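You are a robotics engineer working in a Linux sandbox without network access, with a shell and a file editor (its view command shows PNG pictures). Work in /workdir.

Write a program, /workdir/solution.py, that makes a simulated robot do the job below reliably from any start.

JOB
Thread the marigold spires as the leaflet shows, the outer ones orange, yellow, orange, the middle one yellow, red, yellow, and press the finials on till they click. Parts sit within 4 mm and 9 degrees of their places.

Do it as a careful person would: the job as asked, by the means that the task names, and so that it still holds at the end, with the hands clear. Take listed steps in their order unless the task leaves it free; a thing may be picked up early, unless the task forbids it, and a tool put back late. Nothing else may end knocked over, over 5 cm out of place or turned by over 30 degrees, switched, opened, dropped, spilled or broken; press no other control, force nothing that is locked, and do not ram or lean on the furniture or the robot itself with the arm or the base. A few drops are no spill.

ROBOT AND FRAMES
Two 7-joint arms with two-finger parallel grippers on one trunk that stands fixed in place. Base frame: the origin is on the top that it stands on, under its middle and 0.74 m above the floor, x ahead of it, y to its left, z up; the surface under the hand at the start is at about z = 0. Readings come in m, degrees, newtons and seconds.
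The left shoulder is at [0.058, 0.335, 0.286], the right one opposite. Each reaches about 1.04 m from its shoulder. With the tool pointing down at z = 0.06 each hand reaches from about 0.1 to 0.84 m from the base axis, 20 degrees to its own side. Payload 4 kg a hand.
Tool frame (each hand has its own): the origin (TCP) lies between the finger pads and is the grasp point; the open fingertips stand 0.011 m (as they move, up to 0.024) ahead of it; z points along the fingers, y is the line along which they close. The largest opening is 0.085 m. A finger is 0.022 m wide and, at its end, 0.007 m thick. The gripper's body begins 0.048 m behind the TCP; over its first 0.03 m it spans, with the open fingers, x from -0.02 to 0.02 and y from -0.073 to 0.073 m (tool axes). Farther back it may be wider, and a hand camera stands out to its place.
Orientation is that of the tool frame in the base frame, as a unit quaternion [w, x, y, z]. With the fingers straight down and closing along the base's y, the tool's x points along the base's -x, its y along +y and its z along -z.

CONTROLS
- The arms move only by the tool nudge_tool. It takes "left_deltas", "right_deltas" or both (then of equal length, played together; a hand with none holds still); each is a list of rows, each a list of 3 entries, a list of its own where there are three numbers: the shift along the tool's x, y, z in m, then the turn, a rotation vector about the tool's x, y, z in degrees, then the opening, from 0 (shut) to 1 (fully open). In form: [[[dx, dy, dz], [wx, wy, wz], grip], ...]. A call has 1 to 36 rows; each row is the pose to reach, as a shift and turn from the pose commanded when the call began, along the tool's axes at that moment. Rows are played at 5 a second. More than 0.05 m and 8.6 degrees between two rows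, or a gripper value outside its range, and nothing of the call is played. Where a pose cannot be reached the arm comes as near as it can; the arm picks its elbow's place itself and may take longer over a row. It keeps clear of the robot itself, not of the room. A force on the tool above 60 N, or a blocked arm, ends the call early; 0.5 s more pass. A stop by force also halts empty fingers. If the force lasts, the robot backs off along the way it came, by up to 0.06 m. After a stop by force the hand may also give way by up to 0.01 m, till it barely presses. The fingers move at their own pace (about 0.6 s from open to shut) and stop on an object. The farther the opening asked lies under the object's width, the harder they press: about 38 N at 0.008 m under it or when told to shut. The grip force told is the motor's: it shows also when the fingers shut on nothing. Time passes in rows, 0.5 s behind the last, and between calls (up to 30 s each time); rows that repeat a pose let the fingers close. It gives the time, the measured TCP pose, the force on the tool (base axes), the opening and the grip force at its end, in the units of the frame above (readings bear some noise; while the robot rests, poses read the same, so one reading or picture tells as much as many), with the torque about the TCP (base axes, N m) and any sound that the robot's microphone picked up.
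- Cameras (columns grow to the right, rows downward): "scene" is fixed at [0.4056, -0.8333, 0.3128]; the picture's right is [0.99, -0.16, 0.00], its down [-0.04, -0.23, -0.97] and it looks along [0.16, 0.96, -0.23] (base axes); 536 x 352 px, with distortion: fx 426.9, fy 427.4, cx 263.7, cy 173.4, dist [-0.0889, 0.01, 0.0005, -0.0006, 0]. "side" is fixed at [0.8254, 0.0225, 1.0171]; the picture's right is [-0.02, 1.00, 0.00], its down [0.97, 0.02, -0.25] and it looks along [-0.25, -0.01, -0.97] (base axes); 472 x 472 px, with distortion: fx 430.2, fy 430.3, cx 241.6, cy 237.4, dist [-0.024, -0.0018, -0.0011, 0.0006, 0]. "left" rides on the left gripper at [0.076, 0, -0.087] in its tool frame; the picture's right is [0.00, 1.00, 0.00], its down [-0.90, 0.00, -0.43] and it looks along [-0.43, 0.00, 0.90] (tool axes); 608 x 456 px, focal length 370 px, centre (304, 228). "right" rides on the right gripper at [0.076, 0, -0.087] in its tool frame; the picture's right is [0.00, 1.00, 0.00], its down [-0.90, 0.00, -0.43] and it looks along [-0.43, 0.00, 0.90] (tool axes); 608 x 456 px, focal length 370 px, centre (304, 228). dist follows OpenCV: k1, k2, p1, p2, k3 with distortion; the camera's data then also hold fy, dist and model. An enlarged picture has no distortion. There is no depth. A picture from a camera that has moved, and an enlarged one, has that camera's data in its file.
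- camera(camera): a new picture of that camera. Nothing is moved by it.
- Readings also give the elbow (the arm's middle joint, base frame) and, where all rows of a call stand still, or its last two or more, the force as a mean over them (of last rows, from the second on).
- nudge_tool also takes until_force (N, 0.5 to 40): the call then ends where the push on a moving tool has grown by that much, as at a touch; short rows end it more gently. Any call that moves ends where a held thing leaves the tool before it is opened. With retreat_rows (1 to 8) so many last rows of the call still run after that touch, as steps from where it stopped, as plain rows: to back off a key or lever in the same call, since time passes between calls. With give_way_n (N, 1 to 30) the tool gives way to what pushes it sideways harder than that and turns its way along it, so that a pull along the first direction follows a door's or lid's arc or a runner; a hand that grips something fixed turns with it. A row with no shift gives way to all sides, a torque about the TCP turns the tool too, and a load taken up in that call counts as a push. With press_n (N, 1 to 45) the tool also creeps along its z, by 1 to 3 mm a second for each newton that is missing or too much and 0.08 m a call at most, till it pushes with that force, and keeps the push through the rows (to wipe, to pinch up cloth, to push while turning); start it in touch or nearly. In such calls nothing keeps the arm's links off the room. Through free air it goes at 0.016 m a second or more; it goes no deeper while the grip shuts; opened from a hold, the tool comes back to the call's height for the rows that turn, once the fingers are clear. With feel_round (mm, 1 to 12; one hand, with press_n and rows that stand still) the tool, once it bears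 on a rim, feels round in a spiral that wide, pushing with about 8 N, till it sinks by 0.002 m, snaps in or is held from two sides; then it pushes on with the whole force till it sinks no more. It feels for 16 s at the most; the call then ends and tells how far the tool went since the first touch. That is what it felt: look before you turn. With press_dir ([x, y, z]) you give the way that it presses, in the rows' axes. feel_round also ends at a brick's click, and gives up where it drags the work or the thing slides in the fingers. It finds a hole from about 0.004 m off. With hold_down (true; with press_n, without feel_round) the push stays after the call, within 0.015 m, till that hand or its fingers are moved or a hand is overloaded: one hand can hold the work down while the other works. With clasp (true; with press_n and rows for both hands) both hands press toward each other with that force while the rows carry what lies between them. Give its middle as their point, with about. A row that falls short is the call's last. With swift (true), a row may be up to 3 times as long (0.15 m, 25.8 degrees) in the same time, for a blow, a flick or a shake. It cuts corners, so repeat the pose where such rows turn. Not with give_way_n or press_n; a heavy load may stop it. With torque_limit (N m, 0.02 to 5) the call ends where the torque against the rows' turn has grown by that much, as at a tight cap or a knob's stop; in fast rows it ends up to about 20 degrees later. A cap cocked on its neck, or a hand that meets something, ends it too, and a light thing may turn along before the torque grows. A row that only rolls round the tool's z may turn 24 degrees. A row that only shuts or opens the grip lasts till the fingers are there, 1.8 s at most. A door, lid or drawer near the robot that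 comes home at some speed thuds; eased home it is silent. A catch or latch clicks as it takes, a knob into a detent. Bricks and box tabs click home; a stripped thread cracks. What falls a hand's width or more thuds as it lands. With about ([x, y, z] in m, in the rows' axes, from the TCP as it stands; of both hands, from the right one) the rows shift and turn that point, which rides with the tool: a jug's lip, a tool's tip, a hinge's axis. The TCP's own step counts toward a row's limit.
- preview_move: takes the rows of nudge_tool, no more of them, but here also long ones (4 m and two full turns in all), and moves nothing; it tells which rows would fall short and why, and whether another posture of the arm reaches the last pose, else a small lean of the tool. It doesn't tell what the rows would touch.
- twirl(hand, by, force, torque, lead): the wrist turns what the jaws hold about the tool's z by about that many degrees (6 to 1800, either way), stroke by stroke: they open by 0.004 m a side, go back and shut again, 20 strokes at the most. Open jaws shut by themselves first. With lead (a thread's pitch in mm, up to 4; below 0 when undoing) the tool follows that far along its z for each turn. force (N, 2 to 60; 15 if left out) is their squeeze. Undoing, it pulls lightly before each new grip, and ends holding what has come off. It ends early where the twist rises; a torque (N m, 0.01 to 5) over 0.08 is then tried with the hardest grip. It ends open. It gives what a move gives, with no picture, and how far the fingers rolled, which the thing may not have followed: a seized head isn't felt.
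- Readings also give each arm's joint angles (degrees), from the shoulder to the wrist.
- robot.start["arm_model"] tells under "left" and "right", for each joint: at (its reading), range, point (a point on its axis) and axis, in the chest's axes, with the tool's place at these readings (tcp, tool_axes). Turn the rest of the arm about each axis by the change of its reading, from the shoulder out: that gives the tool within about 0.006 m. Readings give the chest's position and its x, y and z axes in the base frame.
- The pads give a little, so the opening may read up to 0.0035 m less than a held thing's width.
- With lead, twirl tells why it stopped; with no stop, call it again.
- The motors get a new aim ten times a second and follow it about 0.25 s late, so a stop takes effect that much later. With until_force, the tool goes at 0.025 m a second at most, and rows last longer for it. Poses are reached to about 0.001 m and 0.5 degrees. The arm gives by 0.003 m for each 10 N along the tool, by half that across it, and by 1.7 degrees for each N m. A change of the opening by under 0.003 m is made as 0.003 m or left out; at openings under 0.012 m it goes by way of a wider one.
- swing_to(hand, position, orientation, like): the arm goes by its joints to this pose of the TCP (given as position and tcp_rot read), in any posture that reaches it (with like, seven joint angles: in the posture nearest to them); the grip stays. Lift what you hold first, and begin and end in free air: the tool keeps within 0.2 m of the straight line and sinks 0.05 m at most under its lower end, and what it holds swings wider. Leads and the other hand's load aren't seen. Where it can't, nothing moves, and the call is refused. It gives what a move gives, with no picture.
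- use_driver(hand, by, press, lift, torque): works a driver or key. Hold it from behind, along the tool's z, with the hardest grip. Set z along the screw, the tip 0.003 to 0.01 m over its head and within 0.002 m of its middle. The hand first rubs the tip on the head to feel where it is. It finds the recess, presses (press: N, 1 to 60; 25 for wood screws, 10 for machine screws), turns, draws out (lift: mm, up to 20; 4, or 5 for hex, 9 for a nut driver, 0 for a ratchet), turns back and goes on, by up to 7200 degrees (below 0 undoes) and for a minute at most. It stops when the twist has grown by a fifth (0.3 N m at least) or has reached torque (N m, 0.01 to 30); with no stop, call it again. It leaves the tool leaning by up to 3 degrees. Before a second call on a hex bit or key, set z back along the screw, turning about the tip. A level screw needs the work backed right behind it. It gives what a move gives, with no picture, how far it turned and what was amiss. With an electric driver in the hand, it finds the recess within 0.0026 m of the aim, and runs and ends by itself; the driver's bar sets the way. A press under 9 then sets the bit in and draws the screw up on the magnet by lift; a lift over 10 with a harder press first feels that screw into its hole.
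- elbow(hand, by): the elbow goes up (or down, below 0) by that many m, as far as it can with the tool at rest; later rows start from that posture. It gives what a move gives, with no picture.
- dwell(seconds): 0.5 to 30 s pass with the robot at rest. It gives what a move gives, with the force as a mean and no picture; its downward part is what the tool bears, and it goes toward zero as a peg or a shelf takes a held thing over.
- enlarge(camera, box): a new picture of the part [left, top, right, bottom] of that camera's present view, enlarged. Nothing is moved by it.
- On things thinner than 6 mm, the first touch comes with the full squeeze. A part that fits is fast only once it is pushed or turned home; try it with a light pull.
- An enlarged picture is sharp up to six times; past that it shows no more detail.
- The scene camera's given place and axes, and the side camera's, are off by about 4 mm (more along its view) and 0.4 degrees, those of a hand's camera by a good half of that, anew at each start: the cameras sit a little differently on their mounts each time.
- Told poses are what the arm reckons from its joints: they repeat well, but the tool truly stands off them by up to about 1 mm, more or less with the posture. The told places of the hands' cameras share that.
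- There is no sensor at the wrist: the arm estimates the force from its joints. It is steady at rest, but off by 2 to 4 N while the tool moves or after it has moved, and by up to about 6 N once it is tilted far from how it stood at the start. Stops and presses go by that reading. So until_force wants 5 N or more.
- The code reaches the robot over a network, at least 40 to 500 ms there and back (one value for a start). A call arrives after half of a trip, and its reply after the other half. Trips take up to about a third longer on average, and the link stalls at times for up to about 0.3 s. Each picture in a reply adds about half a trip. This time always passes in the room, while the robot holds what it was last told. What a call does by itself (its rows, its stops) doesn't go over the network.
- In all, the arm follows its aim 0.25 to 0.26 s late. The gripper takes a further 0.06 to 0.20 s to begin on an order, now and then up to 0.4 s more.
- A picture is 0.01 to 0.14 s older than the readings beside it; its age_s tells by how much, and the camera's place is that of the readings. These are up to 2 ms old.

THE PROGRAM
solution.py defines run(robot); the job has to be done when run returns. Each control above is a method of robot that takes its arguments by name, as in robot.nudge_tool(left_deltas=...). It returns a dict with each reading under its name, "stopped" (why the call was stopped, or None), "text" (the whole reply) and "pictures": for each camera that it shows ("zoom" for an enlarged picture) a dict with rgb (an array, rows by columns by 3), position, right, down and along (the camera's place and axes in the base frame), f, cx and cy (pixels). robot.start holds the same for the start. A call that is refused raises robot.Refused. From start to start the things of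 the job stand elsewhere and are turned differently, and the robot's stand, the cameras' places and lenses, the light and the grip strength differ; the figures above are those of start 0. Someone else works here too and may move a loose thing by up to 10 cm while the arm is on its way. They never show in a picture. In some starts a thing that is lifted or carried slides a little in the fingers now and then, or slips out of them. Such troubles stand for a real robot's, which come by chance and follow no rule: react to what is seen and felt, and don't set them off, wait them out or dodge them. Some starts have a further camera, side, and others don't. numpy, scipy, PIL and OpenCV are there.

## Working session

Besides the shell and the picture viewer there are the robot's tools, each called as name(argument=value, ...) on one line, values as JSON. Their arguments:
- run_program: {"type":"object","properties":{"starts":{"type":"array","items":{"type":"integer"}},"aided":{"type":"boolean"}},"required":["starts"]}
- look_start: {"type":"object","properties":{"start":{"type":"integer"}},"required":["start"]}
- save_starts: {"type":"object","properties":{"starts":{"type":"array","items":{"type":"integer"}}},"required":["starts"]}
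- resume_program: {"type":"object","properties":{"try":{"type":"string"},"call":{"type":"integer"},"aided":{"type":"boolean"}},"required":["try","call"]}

Start 0 reads:
time: 0.0
left_position: [0.4851, 0.246, 0.2869]
left_tcp_rot: [0.001, 0.0, 1.0, 0.0]
left_ft_force: [0.0, 0.0, 0.0]
left_ft_torque: [0.0, 0.0, 0.0]
left_opening: 0.0852
left_finger_force: 0.0
left_joint angles: [-21.9, 25.6, -49.7, 87.1, 19.8, 76.5, 150.3]
left_elbow: [0.2221, 0.4029, 0.667]
right_position: [0.4276, -0.1697, 0.2847]
right_tcp_rot: [-0.001, 0.001, 1.0, 0.0]
right_ft_force: [0.0, 0.0, 0.0]
right_ft_torque: [0.0, 0.0, 0.0]
right_opening: 0.0852
right_finger_force: 0.0
right_joint angles: [-9.8, 19.7, -45.3, 93.2, 14.4, 73.3, 141.9]
right_elbow: [0.194, -0.361, 0.683]
chest position: [-0.0001, -0.0, 0.2859]
chest axes: [[1.0, 0.0, 0.0], [0.0, 1.0, 0.0], [0.0, 0.0, 1.0]]
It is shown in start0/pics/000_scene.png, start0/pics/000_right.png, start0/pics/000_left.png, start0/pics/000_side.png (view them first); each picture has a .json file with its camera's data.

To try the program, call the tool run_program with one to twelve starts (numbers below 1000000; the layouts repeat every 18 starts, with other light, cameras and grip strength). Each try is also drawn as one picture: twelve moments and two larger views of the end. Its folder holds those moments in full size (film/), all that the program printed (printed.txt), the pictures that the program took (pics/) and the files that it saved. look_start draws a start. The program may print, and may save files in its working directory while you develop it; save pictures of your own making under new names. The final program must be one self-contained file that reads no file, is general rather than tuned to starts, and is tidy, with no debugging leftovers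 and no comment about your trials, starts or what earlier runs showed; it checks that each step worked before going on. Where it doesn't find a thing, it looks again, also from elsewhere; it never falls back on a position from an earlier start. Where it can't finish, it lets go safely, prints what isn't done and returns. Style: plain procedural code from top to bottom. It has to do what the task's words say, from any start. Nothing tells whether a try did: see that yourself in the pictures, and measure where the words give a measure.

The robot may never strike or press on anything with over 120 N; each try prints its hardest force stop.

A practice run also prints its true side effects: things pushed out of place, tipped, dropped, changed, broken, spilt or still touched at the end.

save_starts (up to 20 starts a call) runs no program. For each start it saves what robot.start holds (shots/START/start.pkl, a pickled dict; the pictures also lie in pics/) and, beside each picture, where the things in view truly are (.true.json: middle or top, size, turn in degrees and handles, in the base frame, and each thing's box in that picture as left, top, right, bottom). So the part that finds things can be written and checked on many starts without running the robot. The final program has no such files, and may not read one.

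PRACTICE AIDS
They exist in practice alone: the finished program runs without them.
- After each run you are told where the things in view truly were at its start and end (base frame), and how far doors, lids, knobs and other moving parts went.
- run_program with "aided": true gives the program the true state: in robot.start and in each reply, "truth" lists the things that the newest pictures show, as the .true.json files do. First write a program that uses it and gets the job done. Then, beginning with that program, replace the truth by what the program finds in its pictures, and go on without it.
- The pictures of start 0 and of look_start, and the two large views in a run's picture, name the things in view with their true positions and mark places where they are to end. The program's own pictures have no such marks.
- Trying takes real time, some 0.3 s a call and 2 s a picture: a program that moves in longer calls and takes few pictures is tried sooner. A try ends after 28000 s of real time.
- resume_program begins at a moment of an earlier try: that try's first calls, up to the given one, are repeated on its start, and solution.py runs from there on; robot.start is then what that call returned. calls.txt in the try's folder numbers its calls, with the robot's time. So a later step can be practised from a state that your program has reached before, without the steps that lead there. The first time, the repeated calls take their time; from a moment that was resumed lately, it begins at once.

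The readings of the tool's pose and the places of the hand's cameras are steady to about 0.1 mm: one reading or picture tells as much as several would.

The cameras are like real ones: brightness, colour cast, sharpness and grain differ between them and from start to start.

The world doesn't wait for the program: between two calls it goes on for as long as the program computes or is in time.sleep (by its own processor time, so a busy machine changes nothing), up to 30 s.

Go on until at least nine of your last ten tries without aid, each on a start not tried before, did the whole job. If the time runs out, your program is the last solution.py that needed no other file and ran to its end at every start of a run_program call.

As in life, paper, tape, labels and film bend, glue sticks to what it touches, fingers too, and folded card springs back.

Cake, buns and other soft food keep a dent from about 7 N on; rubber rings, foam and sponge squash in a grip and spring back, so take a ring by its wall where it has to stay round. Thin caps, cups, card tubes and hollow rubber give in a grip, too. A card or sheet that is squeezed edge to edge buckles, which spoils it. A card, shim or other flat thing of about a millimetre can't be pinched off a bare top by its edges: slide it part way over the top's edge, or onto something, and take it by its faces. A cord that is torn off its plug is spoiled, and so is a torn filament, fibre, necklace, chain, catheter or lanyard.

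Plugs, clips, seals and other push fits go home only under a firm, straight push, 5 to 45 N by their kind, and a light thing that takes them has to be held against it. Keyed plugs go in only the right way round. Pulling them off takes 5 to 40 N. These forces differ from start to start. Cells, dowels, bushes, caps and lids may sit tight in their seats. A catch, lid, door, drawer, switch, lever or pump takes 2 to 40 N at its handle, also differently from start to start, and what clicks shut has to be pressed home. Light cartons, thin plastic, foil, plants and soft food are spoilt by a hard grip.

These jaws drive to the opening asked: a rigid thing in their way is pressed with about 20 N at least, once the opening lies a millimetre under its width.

```bash
cd /workdir; ls -laR . | head -60; cat start0/pics/*.json; nproc; free -g
```

```text
.:
total 16
drwxr-xr-x  4 agent agent 4096 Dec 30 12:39 .
drwxr-xr-x 22 root  root  4096 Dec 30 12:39 ..
drwxr-xr-x  2 agent agent 4096 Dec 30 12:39 pics
drwxr-xr-x  3 agent agent 4096 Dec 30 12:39 start0

./pics:
total 8
drwxr-xr-x 2 agent agent 4096 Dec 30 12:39 .
drwxr-xr-x 4 agent agent 4096 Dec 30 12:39 ..

./start0:
total 12
drwxr-xr-x 3 agent agent 4096 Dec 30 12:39 .
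drwxr-xr-x 4 agent agent 4096 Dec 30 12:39 ..
drwxr-xr-x 2 agent agent 4096 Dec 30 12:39 pics

./start0/pics:
total 1352
drwxr-xr-x 2 agent agent   4096 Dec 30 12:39 .
drwxr-xr-x 3 agent agent   4096 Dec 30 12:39 ..
-rw-r--r-- 1 agent agent    195 Jan  1  1970 000_left.json
-rw-r--r-- 1 agent agent 346264 Jan  1  1970 000_left.png
-rw-r--r-- 1 agent agent    197 Jan  1  1970 000_right.json
-rw-r--r-- 1 agent agent 353762 Jan  1  1970 000_right.png
-rw-r--r-- 1 agent agent    274 Jan  1  1970 000_scene.json
-rw-r--r-- 1 agent agent 302990 Jan  1  1970 000_scene.png
-rw-r--r-- 1 agent agent    274 Jan  1  1970 000_side.json
-rw-r--r-- 1 agent agent 348460 Jan  1  1970 000_side.png
{"position": [0.4095, 0.246, 0.3748], "right": [-0.001, 1.0, -0.0017], "down": [0.9023, 0.0015, 0.4311], "along": [0.4311, -0.0011, -0.9023], "f": 369.8, "cx": 304.0, "cy": 228.0, "age_s": 0.026}{"position": [0.3513, -0.1704, 0.3723], "right": [0.0015, 1.0, 0.0001], "down": [0.9034, -0.0014, 0.4287], "along": [0.4287, -0.0006, -0.9034], "f": 369.8, "cx": 304.0, "cy": 228.0, "age_s": 0.018}{"position": [0.4056, -0.8333, 0.3128], "right": [0.9871, -0.1601, 0.0], "down": [-0.0368, -0.2271, -0.9732], "along": [0.1558, 0.9606, -0.23], "f": 426.9, "cx": 263.7, "cy": 173.4, "fy": 427.4, "dist": [-0.0889, 0.01, 0.0005, -0.0006, 0], "model": "radial", "age_s": 0.022}{"position": [0.8254, 0.0225, 1.0171], "right": [-0.0195, 0.9998, 0.0], "down": [0.967, 0.0189, -0.2542], "along": [-0.2542, -0.005, -0.9671], "f": 430.2, "cx": 241.6, "cy": 237.4, "fy": 430.3, "dist": [-0.024, -0.0018, -0.0011, 0.0006, 0], "model": "radial", "age_s": 0.05}2
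               total        used        free      shared  buff/cache   available
Mem:               3           0           3           0           0           3
Swap:              0           0           0
```

View /workdir/start0/pics/000_scene.png

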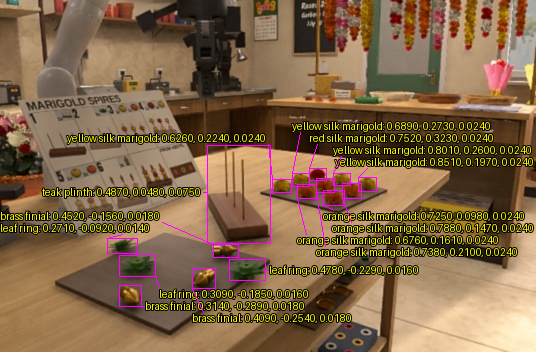

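View /workdir/start0/pics/000_side.png

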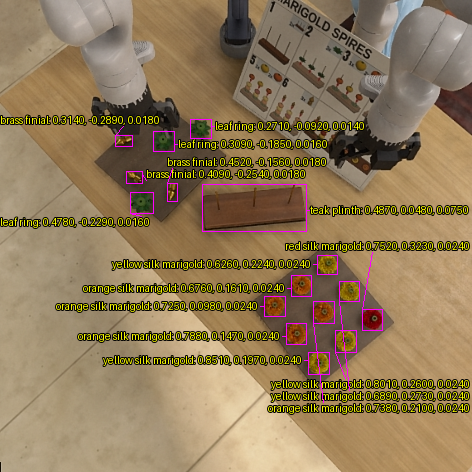

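View /workdir/start0/pics/000_left.png

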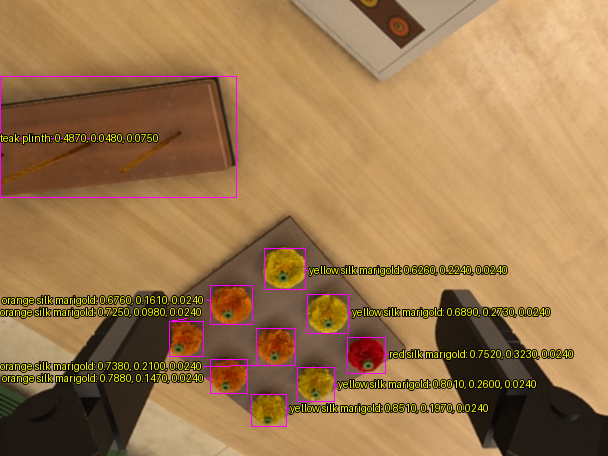

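View /workdir/start0/pics/000_right.png

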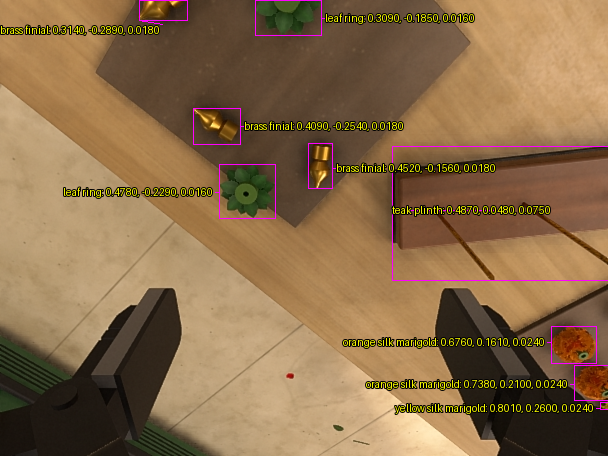

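save_starts(starts=[0,1,2,3,4,5,6,7,8,9,10,11,12,13,14,15,16,17])

```text
shots/0: start.pkl, pics/000_scene.true.json, pics/000_right.true.json, pics/000_left.true.json, pics/000_side.true.json
shots/1: start.pkl, pics/000_scene.true.json, pics/000_right.true.json, pics/000_left.true.json, pics/000_side.true.json
shots/2: start.pkl, pics/000_scene.true.json, pics/000_right.true.json, pics/000_left.true.json, pics/000_side.true.json
shots/3: start.pkl, pics/000_scene.true.json, pics/000_right.true.json, pics/000_left.true.json, pics/000_side.true.json
shots/4: start.pkl, pics/000_scene.true.json, pics/000_right.true.json, pics/000_left.true.json, pics/000_side.true.json
shots/5: start.pkl, pics/000_scene.true.json, pics/000_right.true.json, pics/000_left.true.json, pics/000_side.true.json
shots/6: start.pkl, pics/000_scene.true.json, pics/000_right.true.json, pics/000_left.true.json, pics/000_side.true.json
shots/7: start.pkl, pics/000_scene.true.json, pics/000_right.true.json, pics/000_left.true.json, pics/000_side.true.json
shots/8: start.pkl, pics/000_scene.true.json, pics/000_right.true.json, pics/000_left.true.json, pics/000_side.true.json
shots/9: start.pkl, pics/000_scene.true.json, pics/000_right.true.json, pics/000_left.true.json, pics/000_side.true.json
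shots/10: start.pkl, pics/000_scene.true.json, pics/000_right.true.json, pics/000_left.true.json, pics/000_side.true.json
shots/11: start.pkl, pics/000_scene.true.json, pics/000_right.true.json, pics/000_left.true.json, pics/000_side.true.json
shots/12: start.pkl, pics/000_scene.true.json, pics/000_right.true.json, pics/000_left.true.json, pics/000_side.true.json
shots/13: start.pkl, pics/000_scene.true.json, pics/000_right.true.json, pics/000_left.true.json, pics/000_side.true.json
shots/14: start.pkl, pics/000_scene.true.json, pics/000_right.true.json, pics/000_left.true.json, pics/000_side.true.json
shots/15: start.pkl, pics/000_scene.true.json, pics/000_right.true.json, pics/000_left.true.json, pics/000_side.true.json
shots/16: start.pkl, pics/000_scene.true.json, pics/000_right.true.json, pics/000_left.true.json, pics/000_side.true.json
shots/17: start.pkl, pics/000_scene.true.json, pics/000_right.true.json, pics/000_left.true.json, pics/000_side.true.json
```

```bash
cd /workdir; ls shots/0 shots/0/pics shots/1/pics; cat shots/0/pics/000_side.true.json; python3 -c "
import pickle
d=pickle.load(open('shots/0/start.pkl','rb'))
for k,v in d.items():
    if k=='pictures':
        for c,p in v.items(): print(c,{a:(b if a!='rgb' else b.shape) for a,b in p.items()})
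    else: print(k,repr(v))
"; python3 -V; python3 -c "import cv2,scipy,numpy;print(cv2.__version__,scipy.__version__,numpy.__version__)"; pip list 2>/dev/null
```

```text
shots/0:
pics
start.pkl

shots/0/pics:
000_left.json
000_left.png
000_left.true.json
000_right.json
000_right.png
000_right.true.json
000_scene.json
000_scene.png
000_scene.true.json
000_side.json
000_side.png
000_side.true.json

shots/1/pics:
000_left.json
000_left.png
000_left.true.json
000_right.json
000_right.png
000_right.true.json
000_scene.json
000_scene.png
000_scene.true.json
000_side.json
000_side.png
000_side.true.json
{"time_s": 0.0, "things": [{"name": "teak plinth", "centre": [0.487, 0.048, 0.075], "size": [0.25, 0.085, 0.15], "yaw": 97.0, "tilt": 0, "foot_top_z": [0.0, 0.15], "box": [202, 184, 306, 231]}, {"name": "leaf ring", "centre": [0.309, -0.185, 0.016], "size": [0.055, 0.055, 0.016], "yaw": 81.0, "tilt": 0, "foot_top_z": [0.008, 0.024], "box": [153, 131, 174, 151]}, {"name": "leaf ring", "centre": [0.478, -0.229, 0.016], "size": [0.055, 0.055, 0.016], "yaw": -139.0, "tilt": 0, "foot_top_z": [0.008, 0.024], "box": [130, 192, 153, 213]}, {"name": "leaf ring", "centre": [0.271, -0.092, 0.014], "size": [0.055, 0.055, 0.016], "yaw": -61.0, "tilt": 18, "foot_top_z": [-0.005, 0.032], "box": [190, 119, 211, 138]}, {"name": "orange silk marigold", "centre": [0.725, 0.098, 0.024], "size": [0.045, 0.045, 0.032], "yaw": 128.0, "tilt": 0, "foot_top_z": [0.008, 0.04], "box": [264, 296, 285, 316]}, {"name": "yellow silk marigold", "centre": [0.851, 0.197, 0.024], "size": [0.045, 0.045, 0.032], "yaw": 168.0, "tilt": 0, "foot_top_z": [0.008, 0.04], "box": [308, 352, 329, 374]}, {"name": "orange silk marigold", "centre": [0.788, 0.147, 0.024], "size": [0.045, 0.045, 0.032], "yaw": -152.0, "tilt": 0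, "foot_top_z": [0.008, 0.04], "box": [286, 323, 306, 344]}, {"name": "yellow silk marigold", "centre": [0.801, 0.26, 0.024], "size": [0.045, 0.045, 0.032], "yaw": -112.0, "tilt": 0, "foot_top_z": [0.008, 0.04], "box": [335, 330, 356, 352]}, {"name": "red silk marigold", "centre": [0.752, 0.323, 0.024], "size": [0.045, 0.045, 0.032], "yaw": -72.0, "tilt": 0, "foot_top_z": [0.008, 0.04], "box": [362, 309, 382, 330]}, {"name": "yellow silk marigold", "centre": [0.626, 0.224, 0.024], "size": [0.045, 0.045, 0.032], "yaw": -32.0, "tilt": 0, "foot_top_z": [0.008, 0.04], "box": [317, 255, 337, 274]}, {"name": "orange silk marigold", "centre": [0.676, 0.161, 0.024], "size": [0.045, 0.045, 0.032], "yaw": 8.0, "tilt": 0, "foot_top_z": [0.008, 0.04], "box": [291, 275, 311, 296]}, {"name": "yellow silk marigold", "centre": [0.689, 0.273, 0.024], "size": [0.045, 0.045, 0.032], "yaw": 48.0, "tilt": 0, "foot_top_z": [0.008, 0.04], "box": [339, 281, 359, 301]}, {"name": "orange silk marigold", "centre": [0.738, 0.21, 0.024], "size": [0.045, 0.045, 0.032], "yaw": 88.0, "tilt": 0, "foot_top_z": [0.008, 0.04], "box": [313, 301, 334, 323]}, {"name": "brass finial", "centre": [0.314, -0.289, 0.018], "size": [0.022, 0.022, 0.042], "yaw": -161.0, "tilt": 87, "foot_top_z": [0.004, 0.033], "box": [115, 135, 132, 146]}, {"name": "brass finial", "centre": [0.409, -0.254, 0.018], "size": [0.022, 0.022, 0.042], "yaw": 133.0, "tilt": 87, "foot_top_z": [0.004, 0.033], "box": [126, 171, 142, 183]}, {"name": "brass finial", "centre": [0.452, -0.156, 0.018], "size": [0.022, 0.022, 0.042], "yaw": -109.0, "tilt": 87, "foot_top_z": [0.004, 0.033], "box": [167, 183, 177, 201]}]}stopped None
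text 'time: 0.0\nleft_position: [0.4851, 0.246, 0.2869]\nleft_tcp_rot: [0.001, 0.0, 1.0, 0.0]\nleft_ft_force: [0.0, 0.0, 0.0]\nleft_ft_torque: [0.0, 0.0, 0.0]\nleft_opening: 0.0852\nleft_finger_force: 0.0\nleft_joint angles: [-21.9, 25.6, -49.7, 87.1, 19.8, 76.5, 150.3]\nleft_elbow: [0.2221, 0.4029, 0.667]\nright_position: [0.4276, -0.1697, 0.2847]\nright_tcp_rot: [-0.001, 0.001, 1.0, 0.0]\nright_ft_force: [0.0, 0.0, 0.0]\nright_ft_torque: [0.0, 0.0, 0.0]\nright_opening: 0.0852\nright_finger_force: 0.0\nright_joint angles: [-9.8, 19.7, -45.3, 93.2, 14.4, 73.3, 141.9]\nright_elbow: [0.194, -0.361, 0.683]\nchest position: [-0.0001, -0.0, 0.2859]\nchest axes: [[1.0, 0.0, 0.0], [0.0, 1.0, 0.0], [0.0, 0.0, 1.0]]'
time 0.0
left_position [0.4851, 0.246, 0.2869]
left_tcp_rot [0.001, 0.0, 1.0, 0.0]
left_ft_force [0.0, 0.0, 0.0]
left_ft_torque [0.0, 0.0, 0.0]
left_opening 0.0852
left_finger_force 0.0
left_joint angles [-21.9, 25.6, -49.7, 87.1, 19.8, 76.5, 150.3]
left_elbow [0.2221, 0.4029, 0.667]
right_position [0.4276, -0.1697, 0.2847]
right_tcp_rot [-0.001, 0.001, 1.0, 0.0]
right_ft_force [0.0, 0.0, 0.0]
right_ft_torque [0.0, 0.0, 0.0]
right_opening 0.0852
right_finger_force 0.0
right_joint angles [-9.8, 19.7, -45.3, 93.2, 14.4, 73.3, 141.9]
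right_elbow [0.194, -0.361, 0.683]
chest position [-0.0001, -0.0, 0.2859]
chest axes [[1.0, 0.0, 0.0], [0.0, 1.0, 0.0], [0.0, 0.0, 1.0]]
scene {'position': array([ 0.4056, -0.8333,  0.3128]), 'right': array([ 0.9871, -0.1601,  0.    ]), 'down': array([-0.0368, -0.2271, -0.9732]), 'along': array([ 0.1558,  0.9606, -0.23  ]), 'f': 426.9, 'cx': 263.7, 'cy': 173.4, 'fy': 427.4, 'dist': array([-0.0889,  0.01  ,  0.0005, -0.0006,  0.    ]), 'model': 'radial', 'age_s': 0.022, 'rgb': (352, 536, 3)}
right {'position': array([ 0.3513, -0.1704,  0.3723]), 'right': array([1.5e-03, 1.0e+00, 1.0e-04]), 'down': array([ 0.9034, -0.0014,  0.4287]), 'along': array([ 4.287e-01, -6.000e-04, -9.034e-01]), 'f': 369.8, 'cx': 304.0, 'cy': 228.0, 'age_s': 0.018, 'rgb': (456, 608, 3)}
left {'position': array([0.4095, 0.246 , 0.3748]), 'right': array([-0.001 ,  1.    , -0.0017]), 'down': array([0.9023, 0.0015, 0.4311]), 'along': array([ 0.4311, -0.0011, -0.9023]), 'f': 369.8, 'cx': 304.0, 'cy': 228.0, 'age_s': 0.026, 'rgb': (456, 608, 3)}
side {'position': array([0.8254, 0.0225, 1.0171]), 'right': array([-0.0195,  0.9998,  0.    ]), 'down': array([ 0.967 ,  0.0189, -0.2542]), 'along': array([-0.2542, -0.005 , -0.9671]), 'f': 430.2, 'cx': 241.6, 'cy': 237.4, 'fy': 430.3, 'dist': array([-0.024 , -0.0018, -0.0011,  0.0006,  0.    ]), 'model': 'radial', 'age_s': 0.05, 'rgb': (472, 472, 3)}
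arm_model {'left': {'at': [-21.92, 25.57, -49.71, 87.05, 19.79, 76.46, 150.32], 'range': [[-175.0, 175.0], [-126.0, 126.0], [-175.0, 175.0], [2.0, 145.0], [-175.0, 175.0], [-117.0, 117.0], [-175.0, 175.0]], 'point': [[0.06, 0.33, -0.1283], [0.058, 0.335, 0.0], [0.1399, 0.3748, 0.1898], [0.2216, 0.4032, 0.3817], [0.3953, 0.2975, 0.3353], [0.4847, 0.2464, 0.3107], [0.4849, 0.2461, 0.1433]], 'axis': [[0.0, 0.0, -1.0], [-0.3732, 0.9277, 0.0], [0.4005, 0.1611, 0.902], [0.3969, 0.8568, -0.3293], [0.8454, -0.481, -0.2324], [0.4945, 0.8692, 0.0001], [0.0016, -0.0008, -1.0]], 'slides': [False, False, False, False, False, False, False], 'tcp': [0.4851, 0.246, 0.0012], 'tool_axes': [[-1.0, -0.0008, -0.0016], [-0.0008, 1.0, -0.0008], [0.0016, -0.0008, -1.0]]}, 'right': {'at': [-9.82, 19.7, -45.29, 93.15, 14.42, 73.25, 141.92], 'range': [[-175.0, 175.0], [-126.0, 126.0], [-175.0, 175.0], [2.0, 145.0], [-175.0, 175.0], [-117.0, 117.0], [-175.0, 175.0]], 'point': [[0.06, -0.33, -0.1283], [0.0591, -0.3353, 0.0], [0.1279, -0.3537, 0.1981], [0.1943, -0.3606, 0.3977], [0.3481, -0.2326, 0.3391], [0.4279, -0.17, 0.3085], [0.4277, -0.1698, 0.1411]], 'axis': [[0.0, 0.0, 1.0], [0.1706, 0.9853, 0.0], [-0.3321, 0.0575, -0.9415], [-0.5393, 0.8073, 0.2396], [-0.7544, -0.5896, 0.2885], [-0.6155, 0.7882, 0.0012], [0.001, -0.0007, 1.0]], 'slides': [False, False, False, False, False, False, False], 'tcp': [0.4275, -0.1697, -0.001], 'tool_axes': [[-1.0, 0.0017, 0.001], [0.0017, 1.0, 0.0007], [-0.001, 0.0007, -1.0]]}}
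Python 3.13.15
4.12.0 1.16.1 2.3.5
```

```bash
cd /workdir; mkdir -p dev; cat > dev/mont.py <<'E'
import sys
from PIL import Image, ImageDraw
def mont(files,out,cols,w=None,labels=None):
    ims=[Image.open(f).convert('RGB') if isinstance(f,str) else Image.fromarray(f) for f in files]
    if w: ims=[im.resize((w,int(im.height*w/im.width)),Image.LANCZOS) for im in ims]
    W=max(i.width for i in ims);H=max(i.height for i in ims)
    rows=(len(ims)+cols-1)//cols
    M=Image.new('RGB',(W*cols,H*rows))
    d=ImageDraw.Draw(M)
    for k,im in enumerate(ims):
        M.paste(im,((k%cols)*W,(k//cols)*H))
        lab=labels[k] if labels else (files[k][-28:] if isinstance(files[k],str) else str(k))
        d.text(((k%cols)*W+3,(k//cols)*H+3),lab,fill=(0,255,255))
    M.save(out)
if __name__=='__main__':
    mont(sys.argv[4:],sys.argv[1],int(sys.argv[2]),int(sys.argv[3]) or None)
E
python3 dev/mont.py dev/m1.png 3 0 shots/{0..8}/pics/000_scene.png
python3 dev/mont.py dev/m2.png 3 0 shots/{9..17}/pics/000_scene.png
python3 dev/mont.py dev/m3.png 4 0 shots/{0..11}/pics/000_side.png
python3 -c "
from PIL import Image
im=Image.open('shots/0/pics/000_scene.png').crop((10,80,220,230)).resize((1260,900),Image.LANCZOS);im.save('dev/leaf.png')"
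```

```text
(no output)
```

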